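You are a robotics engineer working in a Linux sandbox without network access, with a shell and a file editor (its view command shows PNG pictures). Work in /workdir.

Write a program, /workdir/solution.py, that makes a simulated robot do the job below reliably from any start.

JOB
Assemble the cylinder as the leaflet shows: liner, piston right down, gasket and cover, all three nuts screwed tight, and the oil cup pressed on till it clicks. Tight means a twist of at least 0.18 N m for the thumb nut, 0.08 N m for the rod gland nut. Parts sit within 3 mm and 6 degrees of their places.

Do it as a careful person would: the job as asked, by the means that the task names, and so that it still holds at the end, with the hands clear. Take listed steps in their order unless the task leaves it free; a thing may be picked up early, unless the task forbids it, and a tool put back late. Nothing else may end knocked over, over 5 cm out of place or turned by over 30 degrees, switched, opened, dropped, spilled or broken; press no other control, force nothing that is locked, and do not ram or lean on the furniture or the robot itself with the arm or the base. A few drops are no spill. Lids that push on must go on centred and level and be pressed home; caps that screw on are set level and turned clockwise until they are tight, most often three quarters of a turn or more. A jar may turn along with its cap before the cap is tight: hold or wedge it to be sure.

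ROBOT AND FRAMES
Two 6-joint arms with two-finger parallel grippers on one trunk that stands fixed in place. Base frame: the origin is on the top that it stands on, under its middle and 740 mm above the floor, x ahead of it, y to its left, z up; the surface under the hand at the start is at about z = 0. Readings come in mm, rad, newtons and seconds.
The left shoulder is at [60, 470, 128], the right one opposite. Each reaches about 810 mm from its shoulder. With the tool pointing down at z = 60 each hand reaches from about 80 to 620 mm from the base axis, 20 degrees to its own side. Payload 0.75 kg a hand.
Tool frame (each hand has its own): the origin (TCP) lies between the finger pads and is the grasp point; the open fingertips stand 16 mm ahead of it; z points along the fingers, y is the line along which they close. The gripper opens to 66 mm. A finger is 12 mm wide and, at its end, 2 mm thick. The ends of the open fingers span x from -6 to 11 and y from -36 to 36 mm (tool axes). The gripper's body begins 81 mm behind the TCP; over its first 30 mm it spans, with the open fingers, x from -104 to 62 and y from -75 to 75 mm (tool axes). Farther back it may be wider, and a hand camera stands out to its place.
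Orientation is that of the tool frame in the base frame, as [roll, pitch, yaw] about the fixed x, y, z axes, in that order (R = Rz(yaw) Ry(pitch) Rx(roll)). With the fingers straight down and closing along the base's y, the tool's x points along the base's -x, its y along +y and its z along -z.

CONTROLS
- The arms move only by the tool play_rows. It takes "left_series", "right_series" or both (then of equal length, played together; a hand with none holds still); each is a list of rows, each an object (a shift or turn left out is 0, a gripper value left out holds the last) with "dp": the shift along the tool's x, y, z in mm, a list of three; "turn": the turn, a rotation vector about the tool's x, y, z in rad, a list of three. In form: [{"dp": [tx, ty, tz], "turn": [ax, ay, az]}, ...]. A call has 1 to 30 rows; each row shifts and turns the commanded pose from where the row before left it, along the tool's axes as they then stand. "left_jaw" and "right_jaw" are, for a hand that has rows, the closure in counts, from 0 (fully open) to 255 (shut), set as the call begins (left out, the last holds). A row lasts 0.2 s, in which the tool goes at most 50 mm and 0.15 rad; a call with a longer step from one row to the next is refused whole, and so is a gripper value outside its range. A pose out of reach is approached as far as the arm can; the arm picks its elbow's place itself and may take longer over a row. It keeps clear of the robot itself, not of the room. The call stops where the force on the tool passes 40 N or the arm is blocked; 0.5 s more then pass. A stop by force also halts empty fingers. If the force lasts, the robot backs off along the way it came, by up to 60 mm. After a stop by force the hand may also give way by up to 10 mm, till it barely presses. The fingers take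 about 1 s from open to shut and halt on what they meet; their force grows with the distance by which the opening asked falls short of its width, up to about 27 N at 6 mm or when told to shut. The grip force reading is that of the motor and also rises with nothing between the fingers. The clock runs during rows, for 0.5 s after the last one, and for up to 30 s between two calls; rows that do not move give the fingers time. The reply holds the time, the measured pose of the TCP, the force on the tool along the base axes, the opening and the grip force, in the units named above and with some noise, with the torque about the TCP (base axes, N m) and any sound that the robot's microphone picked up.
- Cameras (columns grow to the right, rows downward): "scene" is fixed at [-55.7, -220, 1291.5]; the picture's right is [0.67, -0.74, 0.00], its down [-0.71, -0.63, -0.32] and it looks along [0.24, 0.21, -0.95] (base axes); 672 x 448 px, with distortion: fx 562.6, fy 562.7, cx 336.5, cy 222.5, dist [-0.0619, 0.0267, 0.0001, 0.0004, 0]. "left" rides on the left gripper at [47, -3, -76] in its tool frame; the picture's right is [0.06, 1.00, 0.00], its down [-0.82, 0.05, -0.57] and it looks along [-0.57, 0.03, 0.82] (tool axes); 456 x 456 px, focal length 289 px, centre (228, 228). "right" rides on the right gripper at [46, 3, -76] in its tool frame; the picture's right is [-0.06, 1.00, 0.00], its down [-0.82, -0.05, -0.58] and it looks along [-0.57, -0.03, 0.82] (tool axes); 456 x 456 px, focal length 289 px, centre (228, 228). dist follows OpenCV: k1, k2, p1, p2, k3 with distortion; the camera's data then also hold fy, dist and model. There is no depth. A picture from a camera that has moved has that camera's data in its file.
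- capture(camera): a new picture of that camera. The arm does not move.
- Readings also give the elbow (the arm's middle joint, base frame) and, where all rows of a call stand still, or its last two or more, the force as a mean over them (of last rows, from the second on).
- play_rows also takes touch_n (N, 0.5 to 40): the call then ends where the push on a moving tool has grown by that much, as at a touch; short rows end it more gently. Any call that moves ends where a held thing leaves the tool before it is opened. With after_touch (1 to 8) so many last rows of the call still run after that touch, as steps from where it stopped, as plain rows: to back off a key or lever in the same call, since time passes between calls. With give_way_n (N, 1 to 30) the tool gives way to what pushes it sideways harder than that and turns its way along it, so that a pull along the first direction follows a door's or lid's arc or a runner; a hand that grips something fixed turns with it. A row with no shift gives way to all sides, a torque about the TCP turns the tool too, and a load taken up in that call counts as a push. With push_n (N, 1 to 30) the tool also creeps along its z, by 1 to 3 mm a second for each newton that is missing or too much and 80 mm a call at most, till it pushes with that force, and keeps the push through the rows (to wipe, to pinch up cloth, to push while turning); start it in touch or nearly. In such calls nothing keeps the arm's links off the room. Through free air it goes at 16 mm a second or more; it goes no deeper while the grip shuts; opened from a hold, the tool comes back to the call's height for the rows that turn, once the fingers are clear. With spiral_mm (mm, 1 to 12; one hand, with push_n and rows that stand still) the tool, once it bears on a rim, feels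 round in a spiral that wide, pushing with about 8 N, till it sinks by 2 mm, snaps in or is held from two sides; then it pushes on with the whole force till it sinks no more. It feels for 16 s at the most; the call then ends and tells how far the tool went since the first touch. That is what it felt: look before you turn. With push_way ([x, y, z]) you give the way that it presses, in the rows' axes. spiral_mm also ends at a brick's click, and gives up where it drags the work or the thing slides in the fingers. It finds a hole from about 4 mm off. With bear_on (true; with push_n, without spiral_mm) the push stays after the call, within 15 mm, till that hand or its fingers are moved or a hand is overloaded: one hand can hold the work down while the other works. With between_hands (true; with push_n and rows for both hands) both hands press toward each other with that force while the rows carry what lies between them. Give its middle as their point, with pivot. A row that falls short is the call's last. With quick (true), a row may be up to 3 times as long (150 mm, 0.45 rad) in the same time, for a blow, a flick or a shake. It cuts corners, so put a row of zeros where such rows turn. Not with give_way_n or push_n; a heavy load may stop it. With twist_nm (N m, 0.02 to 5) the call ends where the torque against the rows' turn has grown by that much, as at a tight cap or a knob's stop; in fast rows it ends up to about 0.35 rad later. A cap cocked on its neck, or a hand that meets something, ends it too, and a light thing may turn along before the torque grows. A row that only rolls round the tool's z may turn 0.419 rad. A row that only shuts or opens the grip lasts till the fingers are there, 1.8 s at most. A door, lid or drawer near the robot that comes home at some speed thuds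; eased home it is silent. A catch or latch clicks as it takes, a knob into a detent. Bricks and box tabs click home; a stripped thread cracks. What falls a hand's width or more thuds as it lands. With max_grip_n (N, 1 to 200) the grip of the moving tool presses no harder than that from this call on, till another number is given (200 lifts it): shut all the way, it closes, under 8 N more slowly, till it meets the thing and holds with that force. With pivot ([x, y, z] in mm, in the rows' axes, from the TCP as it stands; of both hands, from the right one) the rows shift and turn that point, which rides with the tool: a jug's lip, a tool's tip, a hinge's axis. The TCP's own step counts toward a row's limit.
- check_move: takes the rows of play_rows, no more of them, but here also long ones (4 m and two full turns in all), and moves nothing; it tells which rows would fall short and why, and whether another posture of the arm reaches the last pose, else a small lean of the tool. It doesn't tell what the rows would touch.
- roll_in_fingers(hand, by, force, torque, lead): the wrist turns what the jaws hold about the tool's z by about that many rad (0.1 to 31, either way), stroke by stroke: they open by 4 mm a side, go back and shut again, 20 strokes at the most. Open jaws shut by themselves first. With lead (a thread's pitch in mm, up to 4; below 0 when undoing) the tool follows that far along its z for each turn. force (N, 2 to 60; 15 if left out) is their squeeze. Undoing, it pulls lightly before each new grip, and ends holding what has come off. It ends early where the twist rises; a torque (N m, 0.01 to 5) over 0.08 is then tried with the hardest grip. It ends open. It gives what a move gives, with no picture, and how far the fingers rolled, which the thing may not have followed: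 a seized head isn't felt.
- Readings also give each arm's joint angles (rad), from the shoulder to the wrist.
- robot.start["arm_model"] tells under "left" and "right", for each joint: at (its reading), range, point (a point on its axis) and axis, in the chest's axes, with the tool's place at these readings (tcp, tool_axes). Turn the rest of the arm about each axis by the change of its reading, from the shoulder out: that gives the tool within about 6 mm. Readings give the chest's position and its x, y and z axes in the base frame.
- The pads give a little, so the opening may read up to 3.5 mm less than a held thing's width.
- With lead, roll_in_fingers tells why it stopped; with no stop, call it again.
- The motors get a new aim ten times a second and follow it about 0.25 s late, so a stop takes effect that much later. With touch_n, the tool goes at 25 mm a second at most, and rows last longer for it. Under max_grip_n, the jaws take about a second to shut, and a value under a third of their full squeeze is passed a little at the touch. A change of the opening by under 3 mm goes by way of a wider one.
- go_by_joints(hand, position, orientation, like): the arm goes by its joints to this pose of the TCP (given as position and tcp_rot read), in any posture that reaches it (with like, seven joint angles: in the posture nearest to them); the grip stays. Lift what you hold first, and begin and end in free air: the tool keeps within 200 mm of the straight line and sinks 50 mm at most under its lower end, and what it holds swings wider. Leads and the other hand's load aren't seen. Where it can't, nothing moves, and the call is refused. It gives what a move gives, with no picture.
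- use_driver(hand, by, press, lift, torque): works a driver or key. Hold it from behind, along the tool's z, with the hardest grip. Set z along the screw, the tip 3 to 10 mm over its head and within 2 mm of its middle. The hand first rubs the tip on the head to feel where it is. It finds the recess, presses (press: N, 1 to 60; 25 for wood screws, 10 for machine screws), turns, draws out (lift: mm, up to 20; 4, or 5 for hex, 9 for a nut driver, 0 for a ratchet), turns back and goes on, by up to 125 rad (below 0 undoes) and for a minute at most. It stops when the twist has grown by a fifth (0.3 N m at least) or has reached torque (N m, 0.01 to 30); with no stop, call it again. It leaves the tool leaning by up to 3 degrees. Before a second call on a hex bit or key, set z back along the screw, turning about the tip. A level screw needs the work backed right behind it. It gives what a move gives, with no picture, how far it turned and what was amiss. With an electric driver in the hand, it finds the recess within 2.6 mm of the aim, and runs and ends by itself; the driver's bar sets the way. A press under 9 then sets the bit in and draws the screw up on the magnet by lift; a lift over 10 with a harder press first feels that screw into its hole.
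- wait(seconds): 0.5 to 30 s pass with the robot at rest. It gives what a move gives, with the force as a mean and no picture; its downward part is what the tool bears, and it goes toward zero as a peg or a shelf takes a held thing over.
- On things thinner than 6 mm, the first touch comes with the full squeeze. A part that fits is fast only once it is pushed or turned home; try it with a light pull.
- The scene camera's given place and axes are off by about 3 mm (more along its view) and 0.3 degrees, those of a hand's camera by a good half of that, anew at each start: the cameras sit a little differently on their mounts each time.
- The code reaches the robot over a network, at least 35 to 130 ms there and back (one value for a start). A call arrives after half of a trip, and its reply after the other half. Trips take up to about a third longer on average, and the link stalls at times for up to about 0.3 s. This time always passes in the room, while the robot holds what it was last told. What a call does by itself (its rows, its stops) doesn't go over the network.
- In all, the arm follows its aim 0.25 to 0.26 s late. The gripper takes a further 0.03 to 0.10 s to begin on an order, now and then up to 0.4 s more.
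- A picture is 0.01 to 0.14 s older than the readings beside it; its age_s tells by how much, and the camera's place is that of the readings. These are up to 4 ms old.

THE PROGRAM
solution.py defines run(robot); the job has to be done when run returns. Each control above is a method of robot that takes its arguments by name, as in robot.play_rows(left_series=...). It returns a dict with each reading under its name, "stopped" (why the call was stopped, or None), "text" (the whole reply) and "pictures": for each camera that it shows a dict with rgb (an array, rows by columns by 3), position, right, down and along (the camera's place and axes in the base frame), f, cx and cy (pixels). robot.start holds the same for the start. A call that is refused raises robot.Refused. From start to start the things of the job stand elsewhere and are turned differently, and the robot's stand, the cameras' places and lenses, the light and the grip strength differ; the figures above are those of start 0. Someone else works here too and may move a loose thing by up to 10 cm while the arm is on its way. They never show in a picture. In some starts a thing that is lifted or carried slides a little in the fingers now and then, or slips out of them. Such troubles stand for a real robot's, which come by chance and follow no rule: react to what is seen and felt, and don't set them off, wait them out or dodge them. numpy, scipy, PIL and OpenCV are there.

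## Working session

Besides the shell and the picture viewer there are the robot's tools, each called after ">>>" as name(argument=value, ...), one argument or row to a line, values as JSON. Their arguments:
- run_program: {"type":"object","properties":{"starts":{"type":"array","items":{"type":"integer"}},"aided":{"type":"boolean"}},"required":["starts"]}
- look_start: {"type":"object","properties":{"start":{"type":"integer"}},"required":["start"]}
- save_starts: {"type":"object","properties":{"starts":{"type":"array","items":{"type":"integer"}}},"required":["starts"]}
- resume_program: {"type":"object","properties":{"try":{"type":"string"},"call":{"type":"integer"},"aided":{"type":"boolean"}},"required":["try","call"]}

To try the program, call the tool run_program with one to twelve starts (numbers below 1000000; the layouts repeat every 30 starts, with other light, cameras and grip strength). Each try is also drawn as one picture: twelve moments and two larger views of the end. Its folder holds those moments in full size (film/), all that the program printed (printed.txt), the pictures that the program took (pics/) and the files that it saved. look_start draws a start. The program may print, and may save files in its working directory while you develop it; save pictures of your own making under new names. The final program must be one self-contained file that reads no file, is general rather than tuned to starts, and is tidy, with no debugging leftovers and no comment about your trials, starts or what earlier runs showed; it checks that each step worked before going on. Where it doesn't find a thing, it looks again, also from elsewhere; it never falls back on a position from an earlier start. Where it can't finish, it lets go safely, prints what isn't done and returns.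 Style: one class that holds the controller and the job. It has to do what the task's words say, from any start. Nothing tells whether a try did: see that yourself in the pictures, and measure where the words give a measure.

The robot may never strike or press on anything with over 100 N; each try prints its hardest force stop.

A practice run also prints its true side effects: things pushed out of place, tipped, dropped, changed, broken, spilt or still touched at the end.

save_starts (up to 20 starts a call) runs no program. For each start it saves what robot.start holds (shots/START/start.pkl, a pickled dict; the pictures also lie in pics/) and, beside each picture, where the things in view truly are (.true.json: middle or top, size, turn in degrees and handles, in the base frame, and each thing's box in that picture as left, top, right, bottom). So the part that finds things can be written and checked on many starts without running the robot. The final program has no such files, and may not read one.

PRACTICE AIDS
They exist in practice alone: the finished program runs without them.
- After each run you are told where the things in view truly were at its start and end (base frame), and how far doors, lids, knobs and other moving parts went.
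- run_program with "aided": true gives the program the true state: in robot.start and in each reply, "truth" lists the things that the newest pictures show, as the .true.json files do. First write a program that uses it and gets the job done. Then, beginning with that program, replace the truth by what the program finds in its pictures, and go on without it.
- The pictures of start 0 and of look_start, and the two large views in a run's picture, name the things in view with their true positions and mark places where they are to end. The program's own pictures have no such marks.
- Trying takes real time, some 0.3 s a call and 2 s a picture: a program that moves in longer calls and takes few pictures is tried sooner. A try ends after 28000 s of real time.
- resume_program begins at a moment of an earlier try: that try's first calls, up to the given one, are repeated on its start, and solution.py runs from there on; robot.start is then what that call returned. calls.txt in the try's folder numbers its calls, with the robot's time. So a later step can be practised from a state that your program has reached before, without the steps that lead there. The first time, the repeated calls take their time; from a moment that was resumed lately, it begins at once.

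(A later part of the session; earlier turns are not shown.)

>>> run_program(
  starts=[21,10,16,2,1,28,23,24,7,25],
  aided=true,
)

```text
start 21: the program ran to its end; ended at 1375 s after 1156 calls; force stops 1, the hardest at 40 N; side effects: none; picture: runs/026_start21/film.png
truly, at the start (base frame, mm): cylinder liner middle [225.0, 148.0, 37.0], turned -121.0 degrees; piston middle [416.0, 91.0, 38.0], turned -109.0 degrees; cover gasket middle [195.0, 265.0, 22.0], turned -90.0 degrees; cylinder cover middle [382.0, 302.0, 19.0], turned 40.0 degrees; thumb nut middle [237.0, -115.0, 22.0], turned 38.0 degrees; thumb nut middle [263.0, -200.0, 22.0], turned 36.0 degrees; rod gland nut middle [330.0, -97.0, 17.0], turned 51.0 degrees; oil cup middle [388.0, -46.0, 16.0], turned -3.0 degrees; cylinder casting middle [235.0, 20.0, 53.0], turned -90.0 degrees; cylinder board middle [250.0, 20.0, 11.0], turned -90.0 degrees; leaflet middle [525.0, 20.0, 133.0], turned -90.0 degrees
truly, at the end (base frame, mm): piston middle [225.0, -2.0, 73.0], turned -129.0 degrees; cover gasket middle [225.0, -3.0, 80.0], turned -95.0 degrees; cylinder cover middle [225.0, -2.0, 93.0], turned 85.0 degrees; thumb nut middle [228.0, 38.0, 100.0], turned 12.0 degrees; thumb nut middle [222.0, -42.0, 100.0], turned 171.0 degrees; rod gland nut middle [225.0, -2.0, 107.0], turned -180.0 degrees; oil cup middle [182.0, 1.0, 73.0], turned -53.0 degrees
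#107 206 STOPPED stopped in row 20 (left hand): the force on the tool passed its limit at 40 N (the readings are from after the stop); the commanded pose is now the me
Setback: the arm was stopped on its way: stopped in row 20 (left hand): the force on the tool passed its limit at 40 N (the readings are from after the stop); the command
#129 234 RIG MOVED [-1.16 5.34 0.00 | 0.00 0.00 -0.71]
#568 789 RIG MOVED [-0.96 -3.41 0.00 | -0.00 -0.00 -1.59]
#598 814 RIG MOVED [-2.53 -7.28 0.00 | -0.00 0.00 -0.95]
Setback: the gland nut does not go in.
Setback: the gland nut does not go in.
#883 1086 RIG MOVED [-2.27 -7.91 0.00 | 0.00 -0.00 -1.10]
#922 1119 RIG MOVED [-1.60 -5.80 0.00 | -0.00 -0.00 -0.35]
Setback: the gland nut does not go in.
The cylinder is assembled.
#1155 1370 DONE oil cup

start 10: the program ran to its end; ended at 723 s after 625 calls; force stops 0; side effects: cy cover is still touched; picture: runs/026_start10/film.png
truly, at the start (base frame, mm): cylinder liner middle [140.0, 155.0, 37.0], turned -88.0 degrees; piston middle [255.0, 159.0, 59.0], turned 41.0 degrees; cover gasket middle [145.0, 265.0, 22.0], turned -90.0 degrees; cylinder cover middle [327.0, 312.0, 19.0], turned 11.0 degrees; thumb nut middle [171.0, -98.0, 22.0], turned -108.0 degrees; thumb nut middle [151.0, -212.0, 22.0], turned 76.0 degrees; rod gland nut middle [321.0, -105.0, 12.0], turned -38.0 degrees; oil cup middle [344.0, -168.0, 17.0], turned 143.0 degrees; leaflet middle [460.0, -58.0, 133.0], turned -93.0 degrees; cylinder casting middle [185.0, 20.0, 53.0], turned -90.0 degrees; cylinder board middle [200.0, 20.0, 11.0], turned -90.0 degrees
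truly, at the end (base frame, mm): cover gasket middle [186.0, 19.0, 80.0], turned -90.0 degrees; cylinder cover middle [188.0, 22.0, 161.0], turned -90.0 degrees; thumb nut middle [171.0, -98.0, 22.0], turned -108.0 degrees; thumb nut middle [151.0, -212.0, 22.0], turned 76.0 degrees; rod gland nut middle [322.0, -105.0, 12.0], turned -37.0 degrees; oil cup middle [344.0, -168.0, 17.0], turned 143.0 degrees; cylinder casting middle [186.0, 20.0, 53.0], turned -90.0 degrees; cylinder board middle [200.0, 20.0, 11.0], turned -90.0 degrees; leaflet middle [460.0, -58.0, 133.0], turned -93.0 degrees
Setback: the piston does not go in.
Setback: the cover does not go in.
    raise Setback(f"the {item.name} does not go in")
RuntimeError: the cover does not go in
ValueError: attempt to get argmin of an empty sequence
                                                ~~~~~~~~~~~~^^

start 16: the program ran to its end; ended at 963 s after 706 calls; force stops 1, the hardest at 40 N; side effects: none; picture: runs/026_start16/film.png
truly, at the start (base frame, mm): cylinder liner middle [213.0, 121.0, 37.0], turned 47.0 degrees; piston middle [312.0, 128.0, 59.0], turned 74.0 degrees; cover gasket middle [195.0, 265.0, 22.0], turned -90.0 degrees; cylinder cover middle [287.0, 326.0, 22.0], turned -82.0 degrees; thumb nut middle [212.0, -86.0, 22.0], turned -76.0 degrees; thumb nut middle [231.0, -158.0, 22.0], turned 49.0 degrees; rod gland nut middle [325.0, -115.0, 17.0], turned 130.0 degrees; oil cup middle [381.0, -155.0, 9.0], turned -95.0 degrees; leaflet middle [505.0, 32.0, 133.0], turned -93.0 degrees; cylinder casting middle [235.0, 20.0, 53.0], turned -90.0 degrees; cylinder board middle [250.0, 20.0, 11.0], turned -90.0 degrees
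truly, at the end (base frame, mm): piston middle [235.0, 18.0, 73.0], turned 53.0 degrees; cover gasket middle [235.0, 18.0, 80.0], turned -90.0 degrees; cylinder cover middle [235.0, 18.0, 93.0], turned -90.0 degrees; thumb nut middle [235.0, 59.0, 100.0], turned 100.0 degrees; thumb nut middle [236.0, -21.0, 100.0], turned -175.0 degrees; rod gland nut middle [235.0, 18.0, 107.0], turned -50.0 degrees; oil cup middle [192.0, 19.0, 73.0], turned 40.0 degrees
#591 804 STOPPED stopped in row 24 (right hand): the force on the tool passed its limit at 40 N (the readings are from after the stop); the commanded pose is now the m
Setback: the arm was stopped on its way: stopped in row 24 (right hand): the force on the tool passed its limit at 40 N (the readings are from after the stop); the comman
The cylinder is assembled.
#705 956 DONE oil cup

start 2: the program ran to its end; ended at 310 s after 255 calls; force stops 0; side effects: cy gasket is still touched; picture: runs/026_start2/film.png
truly, at the start (base frame, mm): cylinder liner middle [290.0, 155.0, 37.0], turned -88.0 degrees; piston middle [393.0, 154.0, 59.0], turned 49.0 degrees; cover gasket middle [295.0, 265.0, 22.0], turned -90.0 degrees; cylinder cover middle [445.0, 242.0, 22.0], turned -14.0 degrees; thumb nut middle [319.0, -124.0, 22.0], turned 131.0 degrees; thumb nut middle [295.0, -243.0, 22.0], turned 165.0 degrees; rod gland nut middle [492.0, -108.0, 8.0], turned -105.0 degrees; oil cup middle [346.0, -227.0, 25.0], turned 57.0 degrees; cylinder casting middle [335.0, 20.0, 53.0], turned -90.0 degrees; cylinder board middle [350.0, 20.0, 11.0], turned -90.0 degrees; leaflet middle [625.0, 20.0, 133.0], turned -90.0 degrees
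truly, at the end (base frame, mm): cylinder liner middle [335.0, 20.0, 51.0], turned -85.0 degrees; piston middle [334.0, 20.0, 73.0], turned 37.0 degrees; cover gasket middle [333.0, 23.0, 151.0], turned -90.0 degrees; cylinder cover middle [445.0, 242.0, 22.0], turned -14.0 degrees; thumb nut middle [319.0, -124.0, 22.0], turned 131.0 degrees; thumb nut middle [295.0, -243.0, 22.0], turned 165.0 degrees; rod gland nut middle [492.0, -108.0, 8.0], turned -105.0 degrees; oil cup middle [346.0, -227.0, 25.0], turned 57.0 degrees; cylinder casting middle [335.0, 20.0, 53.0], turned -90.0 degrees; cylinder board middle [350.0, 20.0, 11.0], turned -90.0 degrees; leaflet middle [625.0, 20.0, 133.0], turned -90.0 degrees
Setback: the gasket does not go in.
    raise Setback(f"the {item.name} does not go in")
RuntimeError: the gasket does not go in
ValueError: attempt to get argmin of an empty sequence
                                                ~~~~~~~~~~~~^^

start 1: the program ran to its end; ended at 977 s after 723 calls; force stops 0; side effects: none; picture: runs/026_start1/film.png
truly, at the start (base frame, mm): cylinder liner middle [159.0, 39.0, 37.0], turned 102.0 degrees; piston middle [230.0, 55.0, 59.0], turned -87.0 degrees; cover gasket middle [145.0, 165.0, 22.0], turned -90.0 degrees; cylinder cover middle [316.0, 164.0, 20.0], turned 112.0 degrees; thumb nut middle [146.0, -194.0, 22.0], turned -109.0 degrees; thumb nut middle [113.0, -272.0, 22.0], turned 111.0 degrees; rod gland nut middle [272.0, -115.0, 17.0], turned 85.0 degrees; oil cup middle [260.0, -242.0, 25.0], turned 158.0 degrees; leaflet middle [475.0, -80.0, 133.0], turned -90.0 degrees; cylinder casting middle [185.0, -80.0, 53.0], turned -90.0 degrees; cylinder board middle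 [200.0, -80.0, 11.0], turned -90.0 degrees
truly, at the end (base frame, mm): piston middle [185.0, -81.0, 73.0], turned -95.0 degrees; cover gasket middle [185.0, -81.0, 80.0], turned -91.0 degrees; cylinder cover middle [185.0, -81.0, 93.0], turned 90.0 degrees; thumb nut middle [185.0, -41.0, 100.0], turned 41.0 degrees; thumb nut middle [185.0, -121.0, 100.0], turned -119.0 degrees; rod gland nut middle [185.0, -81.0, 107.0], turned -90.0 degrees; oil cup middle [142.0, -80.0, 73.0], turned -63.0 degrees; cylinder casting middle [185.0, -81.0, 53.0], turned -90.0 degrees; cylinder board middle [200.0, -80.0, 11.0], turned -90.0 degrees; leaflet middle [475.0, -80.0, 133.0], turned -90.0 degrees
Setback: the piston does not go in.
Setback: the thumb nut is not where it was.
The cylinder is assembled.
#721 968 DONE oil cup

start 28: the program ran to its end; ended at 1035 s after 734 calls; force stops 1, the hardest at 47 N; side effects: none; picture: runs/026_start28/film.png
truly, at the start (base frame, mm): cylinder liner middle [205.0, 205.0, 37.0], turned 152.0 degrees; piston middle [413.0, 152.0, 36.0], turned -107.0 degrees; cover gasket middle [195.0, 315.0, 22.0], turned -90.0 degrees; cylinder cover middle [378.0, 296.0, 18.0], turned 82.0 degrees; thumb nut middle [220.0, -41.0, 22.0], turned -178.0 degrees; thumb nut middle [180.0, -179.0, 22.0], turned -19.0 degrees; rod gland nut middle [359.0, -106.0, 17.0], turned -30.0 degrees; oil cup middle [241.0, -199.0, 25.0], turned 95.0 degrees; cylinder casting middle [235.0, 70.0, 53.0], turned -90.0 degrees; cylinder board middle [250.0, 70.0, 11.0], turned -90.0 degrees; leaflet middle [525.0, 70.0, 133.0], turned -90.0 degrees
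truly, at the end (base frame, mm): piston middle [234.0, 71.0, 73.0], turned -111.0 degrees; cylinder cover middle [234.0, 71.0, 93.0], turned 90.0 degrees; thumb nut middle [234.0, 111.0, 100.0], turned -51.0 degrees; thumb nut middle [234.0, 31.0, 100.0], turned 105.0 degrees; rod gland nut middle [234.0, 71.0, 107.0], turned 122.0 degrees; oil cup middle [191.0, 71.0, 73.0], turned -144.0 degrees; cylinder casting middle [234.0, 71.0, 53.0], turned -90.0 degrees; cylinder board middle [250.0, 70.0, 11.0], turned -90.0 degrees
#112 228 STOPPED stopped in row 4 (left hand): the force on the tool passed its limit at 47 N (the readings are from after the stop); the commanded pose is now the mea
Setback: the hand was stopped: stopped in row 4 (left hand): the force on the tool passed its limit at 47 N (the readings are from after the stop); the commanded pose is 
Setback: the cover is not where it was.
The cylinder is assembled.
#733 1027 DONE oil cup

start 23: the program ran to its end; ended at 912 s after 626 calls; force stops 1, the hardest at 44 N; side effects: none; picture: runs/026_start23/film.png
truly, at the start (base frame, mm): cylinder liner middle [204.0, 56.0, 37.0], turned 179.0 degrees; piston middle [341.0, 48.0, 50.0], turned 6.0 degrees; cover gasket middle [145.0, 165.0, 22.0], turned -90.0 degrees; cylinder cover middle [322.0, 184.0, 19.0], turned -79.0 degrees; thumb nut middle [202.0, -193.0, 22.0], turned 39.0 degrees; thumb nut middle [200.0, -365.0, 22.0], turned -102.0 degrees; rod gland nut middle [269.0, -242.0, 17.0], turned 148.0 degrees; oil cup middle [334.0, -286.0, 9.0], turned 83.0 degrees; cylinder casting middle [185.0, -80.0, 53.0], turned -90.0 degrees; leaflet middle [475.0, -80.0, 133.0], turned -90.0 degrees; cylinder board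 middle [200.0, -80.0, 11.0], turned -90.0 degrees
truly, at the end (base frame, mm): piston middle [185.0, -80.0, 73.0], turned 21.0 degrees; cover gasket middle [185.0, -80.0, 80.0], turned -91.0 degrees; cylinder cover middle [185.0, -80.0, 93.0], turned -90.0 degrees; thumb nut middle [185.0, -40.0, 100.0], turned -175.0 degrees; thumb nut middle [184.0, -120.0, 100.0], turned 73.0 degrees; rod gland nut middle [185.0, -80.0, 107.0], turned -33.0 degrees; oil cup middle [142.0, -80.0, 73.0], turned 175.0 degrees; cylinder casting middle [185.0, -80.0, 53.0], turned -90.0 degrees; cylinder board middle [200.0, -80.0, 11.0], turned -90.0 degrees; leaflet middle [481.0, -80.0, 133.0], turned -89.0 degrees
#495 743 STOPPED stopped in row 18 (right hand): the force on the tool passed its limit at 44 N (the readings are from after the stop); the commanded pose is now the m
Setback: the arm was stopped on its way: stopped in row 18 (right hand): the force on the tool passed its limit at 44 N (the readings are from after the stop); the comman
The cylinder is assembled.
#625 904 DONE oil cup

start 24: the program ran to its end; ended at 1065 s after 787 calls; force stops 1, the hardest at 56 N; side effects: none; picture: runs/026_start24/film.png
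truly, at the start (base frame, mm): cylinder liner middle [138.0, 174.0, 37.0], turned -109.0 degrees; piston middle [303.0, 209.0, 59.0], turned -112.0 degrees; cover gasket middle [145.0, 315.0, 22.0], turned -90.0 degrees; cylinder cover middle [245.0, 370.0, 22.0], turned 168.0 degrees; thumb nut middle [179.0, -74.0, 22.0], turned 47.0 degrees; thumb nut middle [203.0, -150.0, 22.0], turned -58.0 degrees; rod gland nut middle [323.0, -61.0, 12.0], turned 172.0 degrees; oil cup middle [344.0, -146.0, 17.0], turned -15.0 degrees; leaflet middle [457.0, 58.0, 133.0], turned -91.0 degrees; cylinder casting middle [185.0, 70.0, 53.0], turned -90.0 degrees; cylinder board middle [200.0, 70.0, 11.0], turned -90.0 degrees
truly, at the end (base frame, mm): piston middle [183.0, 83.0, 73.0], turned -150.0 degrees; cover gasket middle [183.0, 83.0, 80.0], turned -97.0 degrees; cylinder cover middle [183.0, 83.0, 93.0], turned 83.0 degrees; thumb nut middle [188.0, 123.0, 100.0], turned 170.0 degrees; thumb nut middle [178.0, 44.0, 100.0], turned 78.0 degrees; rod gland nut middle [183.0, 83.0, 107.0], turned -97.0 degrees; oil cup middle [140.0, 89.0, 73.0], turned 144.0 degrees; cylinder casting middle [183.0, 83.0, 53.0], turned -97.0 degrees; cylinder board middle [200.0, 70.0, 11.0], turned -90.0 degrees; leaflet middle [459.0, 58.0, 133.0], turned -91.0 degrees
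Setback: the liner is not where it was.
#647 888 STOPPED stopped in row 9 (right hand): the force on the tool passed its limit at 56 N (the readings are from after the stop); the commanded pose is now the me
Setback: the arm was stopped on its way: stopped in row 9 (right hand): the force on the tool passed its limit at 56 N (the readings are from after the stop); the command
#761 1038 RIG MOVED [-2.69 13.13 0.00 | -0.00 0.00 -7.24]
The cylinder is assembled.
#786 1060 DONE oil cup

start 7: the program ran to its end; ended at 831 s after 513 calls; force stops 3, the hardest at 58 N; side effects: none; picture: runs/026_start7/film.png
truly, at the start (base frame, mm): cylinder liner middle [158.0, 222.0, 37.0], turned 137.0 degrees; piston middle [288.0, 162.0, 59.0], turned 38.0 degrees; cover gasket middle [145.0, 315.0, 22.0], turned -90.0 degrees; cylinder cover middle [272.0, 335.0, 22.0], turned 63.0 degrees; thumb nut middle [191.0, -77.0, 22.0], turned -115.0 degrees; thumb nut middle [210.0, -206.0, 22.0], turned 157.0 degrees; rod gland nut middle [318.0, -44.0, 13.0], turned 153.0 degrees; oil cup middle [255.0, -161.0, 25.0], turned 6.0 degrees; leaflet middle [458.0, 94.0, 133.0], turned -89.0 degrees
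truly, at the end (base frame, mm): cover gasket middle [185.0, 71.0, 80.0], turned -90.0 degrees; cylinder cover middle [185.0, 71.0, 93.0], turned 90.0 degrees; thumb nut middle [185.0, 110.0, 100.0], turned 30.0 degrees; thumb nut middle [20.0, -87.0, 13.0], turned 55.0 degrees; rod gland nut middle [318.0, -44.0, 13.0], turned 153.0 degrees; oil cup middle [255.0, -161.0, 25.0], turned 6.0 degrees; leaflet middle [458.0, 94.0, 133.0], turned -89.0 degrees; cylinder casting middle [185.0, 70.0, 53.0], turned -90.0 degrees; cylinder board middle [200.0, 70.0, 11.0], turned -90.0 degrees
#406 534 HEARD thud
Setback: the thumb nut is not on its thread.
Setback: no hand can get at the thumb nut.
Setback: the thumb nut is not where it was.
#466 707 STOPPED stopped in row 10 (right hand): the force on the tool passed its limit at 58 N (the readings are from after the stop); the commanded pose is now the m
Setback: the arm was stopped on its way: stopped in row 10 (right hand): the force on the tool passed its limit at 58 N (the readings are from after the stop); the comman
#487 765 STOPPED stopped in row 9 (right hand): the force on the tool passed its limit at 46 N (the readings are from after the stop); the commanded pose is now the me
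Setback: the arm was stopped on its way: stopped in row 9 (right hand): the force on the tool passed its limit at 46 N (the readings are from after the stop); the command
#508 822 STOPPED stopped in row 9 (right hand): the force on the tool passed its limit at 46 N (the readings are from after the stop); the commanded pose is now the me
Setback: the arm was stopped on its way: stopped in row 9 (right hand): the force on the tool passed its limit at 46 N (the readings are from after the stop); the command
Not done: thumb nut, gland nut, oil cup.
#508 822 recover

start 25: the program ran to its end; ended at 1079 s after 825 calls; force stops 0; side effects: none; picture: runs/026_start25/film.png
truly, at the start (base frame, mm): cylinder liner middle [240.0, 205.0, 37.0], turned -88.0 degrees; piston middle [364.0, 193.0, 59.0], turned -42.0 degrees; cover gasket middle [245.0, 315.0, 22.0], turned -90.0 degrees; cylinder cover middle [402.0, 335.0, 22.0], turned -155.0 degrees; thumb nut middle [224.0, -89.0, 22.0], turned -142.0 degrees; thumb nut middle [280.0, -206.0, 22.0], turned -49.0 degrees; rod gland nut middle [407.0, -29.0, 17.0], turned 154.0 degrees; oil cup middle [302.0, -126.0, 25.0], turned -180.0 degrees; cylinder casting middle [285.0, 70.0, 53.0], turned -90.0 degrees; cylinder board middle [300.0, 70.0, 11.0], turned -90.0 degrees; leaflet middle [566.0, 61.0, 133.0], turned -90.0 degrees
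truly, at the end (base frame, mm): piston middle [285.0, 70.0, 73.0], turned -56.0 degrees; cover gasket middle [285.0, 70.0, 80.0], turned -90.0 degrees; cylinder cover middle [284.0, 70.0, 93.0], turned 90.0 degrees; thumb nut middle [285.0, 110.0, 100.0], turned 18.0 degrees; thumb nut middle [285.0, 30.0, 100.0], turned 108.0 degrees; rod gland nut middle [284.0, 70.0, 107.0], turned -31.0 degrees; oil cup middle [242.0, 70.0, 73.0], turned 136.0 degrees; cylinder casting middle [285.0, 70.0, 53.0], turned -90.0 degrees; cylinder board middle [300.0, 70.0, 11.0], turned -90.0 degrees
Setback: the thumb nut is not where it was.
The cylinder is assembled.
#824 1073 DONE oil cup
```

```bash
cd /workdir; tail -4 /tmp/top.txt; for x in 21:107 16:591 23:495 24:647 28:112; do n=${x%:*}; c=${x#*:}; echo "== $n"; grep -B7 "^#$c .*STOPPED" runs/026_start$n/log.txt | cut -c1-140; done
```

```text
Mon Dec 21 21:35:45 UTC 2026
               total        used        free      shared  buff/cache   available
Mem:            3987         577        3320          13         321        3410
 21:35:45 up  5:44,  0 users,  load average: 0.17, 0.34, 0.60
== 21
#89 169 === part 1
#89 169 plan piston left 45 -60 tilt 59 (array([172.5 , 146.77,   9.  ]), np.float64(0.0)) 12s
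#91 187   sight True ['0.79/113'] g0.86/354 [-0.17 0.11 -0.44 | 0.07 -0.12 -0.00] vs truth [ 1.  -0.4 -0.6] T59/59 d8
#96 192   approach 16 True 4 steps [-0.16 0.69 0.38 | 0.51 0.42 0.01] F [ 2.5 -3.8  2.6]
#97 192   sight True ['0.82/112'] g0.85/116 [-0.12 0.29 0.13 | 0.27 -0.33 -0.00] vs truth [ 0.7 -0.2 -0.2] T59/59 d9
#104 198   approach 0 True 7 steps [0.51 -0.66 -0.79 | 0.34 0.26 -0.14] F [ 2.2 -2.3  2.6]
#105 200   shut 7.0
#107 206 STOPPED stopped in row 20 (left hand): the force on the tool passed its limit at 40 N (the readings are from after the stop); the c
== 16
#572 768 === part 7
#572 768 plan oil cup right 21 -90 tilt 85 (array([ 328.25, -183.59,   18.96]), np.float64(89.99999999999999)) 11s
#574 783   sight True ['0.58/58', '0.78/55'] g0.87/53 [-1.48 5.42 0.93 | 0.18 1.91 -0.01] vs truth [ 0.7  1.8 -0.9] T87/88 d80
#579 788   approach 16 True 4 steps [0.54 -0.22 0.94 | -0.54 0.43 0.08] F [-7.4 -6.  -0.2]
#580 788   sight True ['0.76/60'] g0.91/16 [0.39 0.22 1.28 | 0.31 0.83 -0.02] vs truth [1.1 2.1 0.1] T87/88 d81
#588 795   approach 0 True 8 steps [0.74 0.60 -0.24 | 0.17 -0.28 -0.15] F [-1.6 -1.4  1. ]
#589 797   shut 18.2
#591 804 STOPPED stopped in row 24 (right hand): the force on the tool passed its limit at 40 N (the readings are from after the stop); the 
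== 23
#475 704 === part 7
#475 704 plan oil cup right 21 90 tilt 87 (array([ 253.46, -347.62,   18.96]), np.float64(89.99999999999999)) 10s
#478 723   sight True ['0.85/66'] g0.95/18 [-0.44 0.15 0.08 | 0.06 0.19 -0.00] vs truth [-0.7 -0.3  0.9] T87/88 d68
#486 731   approach 16 True 7 steps [-0.46 0.62 -0.50 | 0.15 0.19 -0.04] F [-0.1  0.4  2.5]
#487 731   sight True ['0.83/66'] g0.95/14 [0.07 -0.02 0.50 | 0.05 0.00 -0.00] vs truth [-0.6 -0.3  1.4] T87/88 d69
#492 735   approach 0 True 5 steps [-0.47 -0.35 0.66 | -0.01 0.18 0.02] F [ 0.6 -0.2  3. ]
#493 737   shut 18.2
#495 743 STOPPED stopped in row 18 (right hand): the force on the tool passed its limit at 44 N (the readings are from after the stop); the 
== 24
#628 849 === part 7
#628 849 plan oil cup right 21 -135 tilt 149 (array([ 187.07, -192.56,   18.96]), np.float64(89.99999999999999)) 11s
#631 872   sight True ['0.87/66'] g0.86/157 [-0.16 0.30 0.24 | -0.89 -0.36 -0.00] vs truth [0.4 0.2 0.3] T149/149 d84
#637 877   approach 16 True 5 steps [0.00 0.11 0.56 | -0.09 0.19 -0.22] F [-0.7 -1.1  3.7]
#638 877   sight True ['0.87/63'] g0.77/53 [0.03 -0.03 -0.30 | 0.03 -0.05 0.00] vs truth [ 0.5  0.1 -0. ] T149/149 d85
#644 883   approach 0 True 6 steps [0.07 0.68 0.72 | 0.10 -0.28 0.26] F [ 0.2 -0.2  6.2]
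#645 884   shut 18.4
#647 888 STOPPED stopped in row 9 (right hand): the force on the tool passed its limit at 56 N (the readings are from after the stop); the c
== 28
#94 189 plan piston left 45 -60 tilt 62 (array([180.95, 206.35,   9.  ]), np.float64(0.0)) 12s
#96 207   sight True ['0.79/111'] g0.82/305 [0.22 0.13 -0.11 | 0.17 0.15 -0.00] vs truth [1.  0.3 0.1] T62/62 d8
#101 212   approach 16 True 4 steps [-1.19 -0.70 0.25 | 0.40 0.24 -0.18] F [-4.1  4.4  0.5]
#102 212   sight True ['0.82/105'] g0.84/120 [-0.09 0.19 -0.22 | 0.07 -0.62 -0.00] vs truth [0.7 0.4 0.3] T61/62 d9
#107 217   approach 0 True 5 steps [-0.55 0.77 0.28 | 0.51 0.39 -0.01] F [ 1.9 -2.1  3.4]
#108 219   shut 6.5
#111 227   grip 0.86/51 g0.84/34 [0.34 -0.11 2.41 | 0.02 0.30 0.20] gap 7.1 vs truth [-0.4  0.5 -2.4] T7/8 d10
#112 228 STOPPED stopped in row 4 (left hand): the force on the tool passed its limit at 47 N (the readings are from after the stop); the co
```

```bash
cd /workdir && ls && wc -l src/*.py
```

```text
__pycache__
build.py
core.py
data
dev.py
ed.py
good1.py
lay.py
lg.sh
mont.py
off.py
old
pics
plot.py
runs
shots
solution.py
src
src_ctx4
start0
t1.py
t10.py
t11.py
t2.py
t3.py
t4.py
t5.py
t6.py
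t7.py
t8.py
t9.py
tracer.py
v
x1.py
x2.py
x3.py
   92 src/a_geometry.py
  185 src/b_shapes.py
  264 src/c_vision.py
  109 src/d_kinematics.py
   61 src/e_parts.py
  208 src/f_moving.py
  207 src/g_looking.py
   94 src/h_planning.py
  281 src/i_handling.py
 1501 total
```

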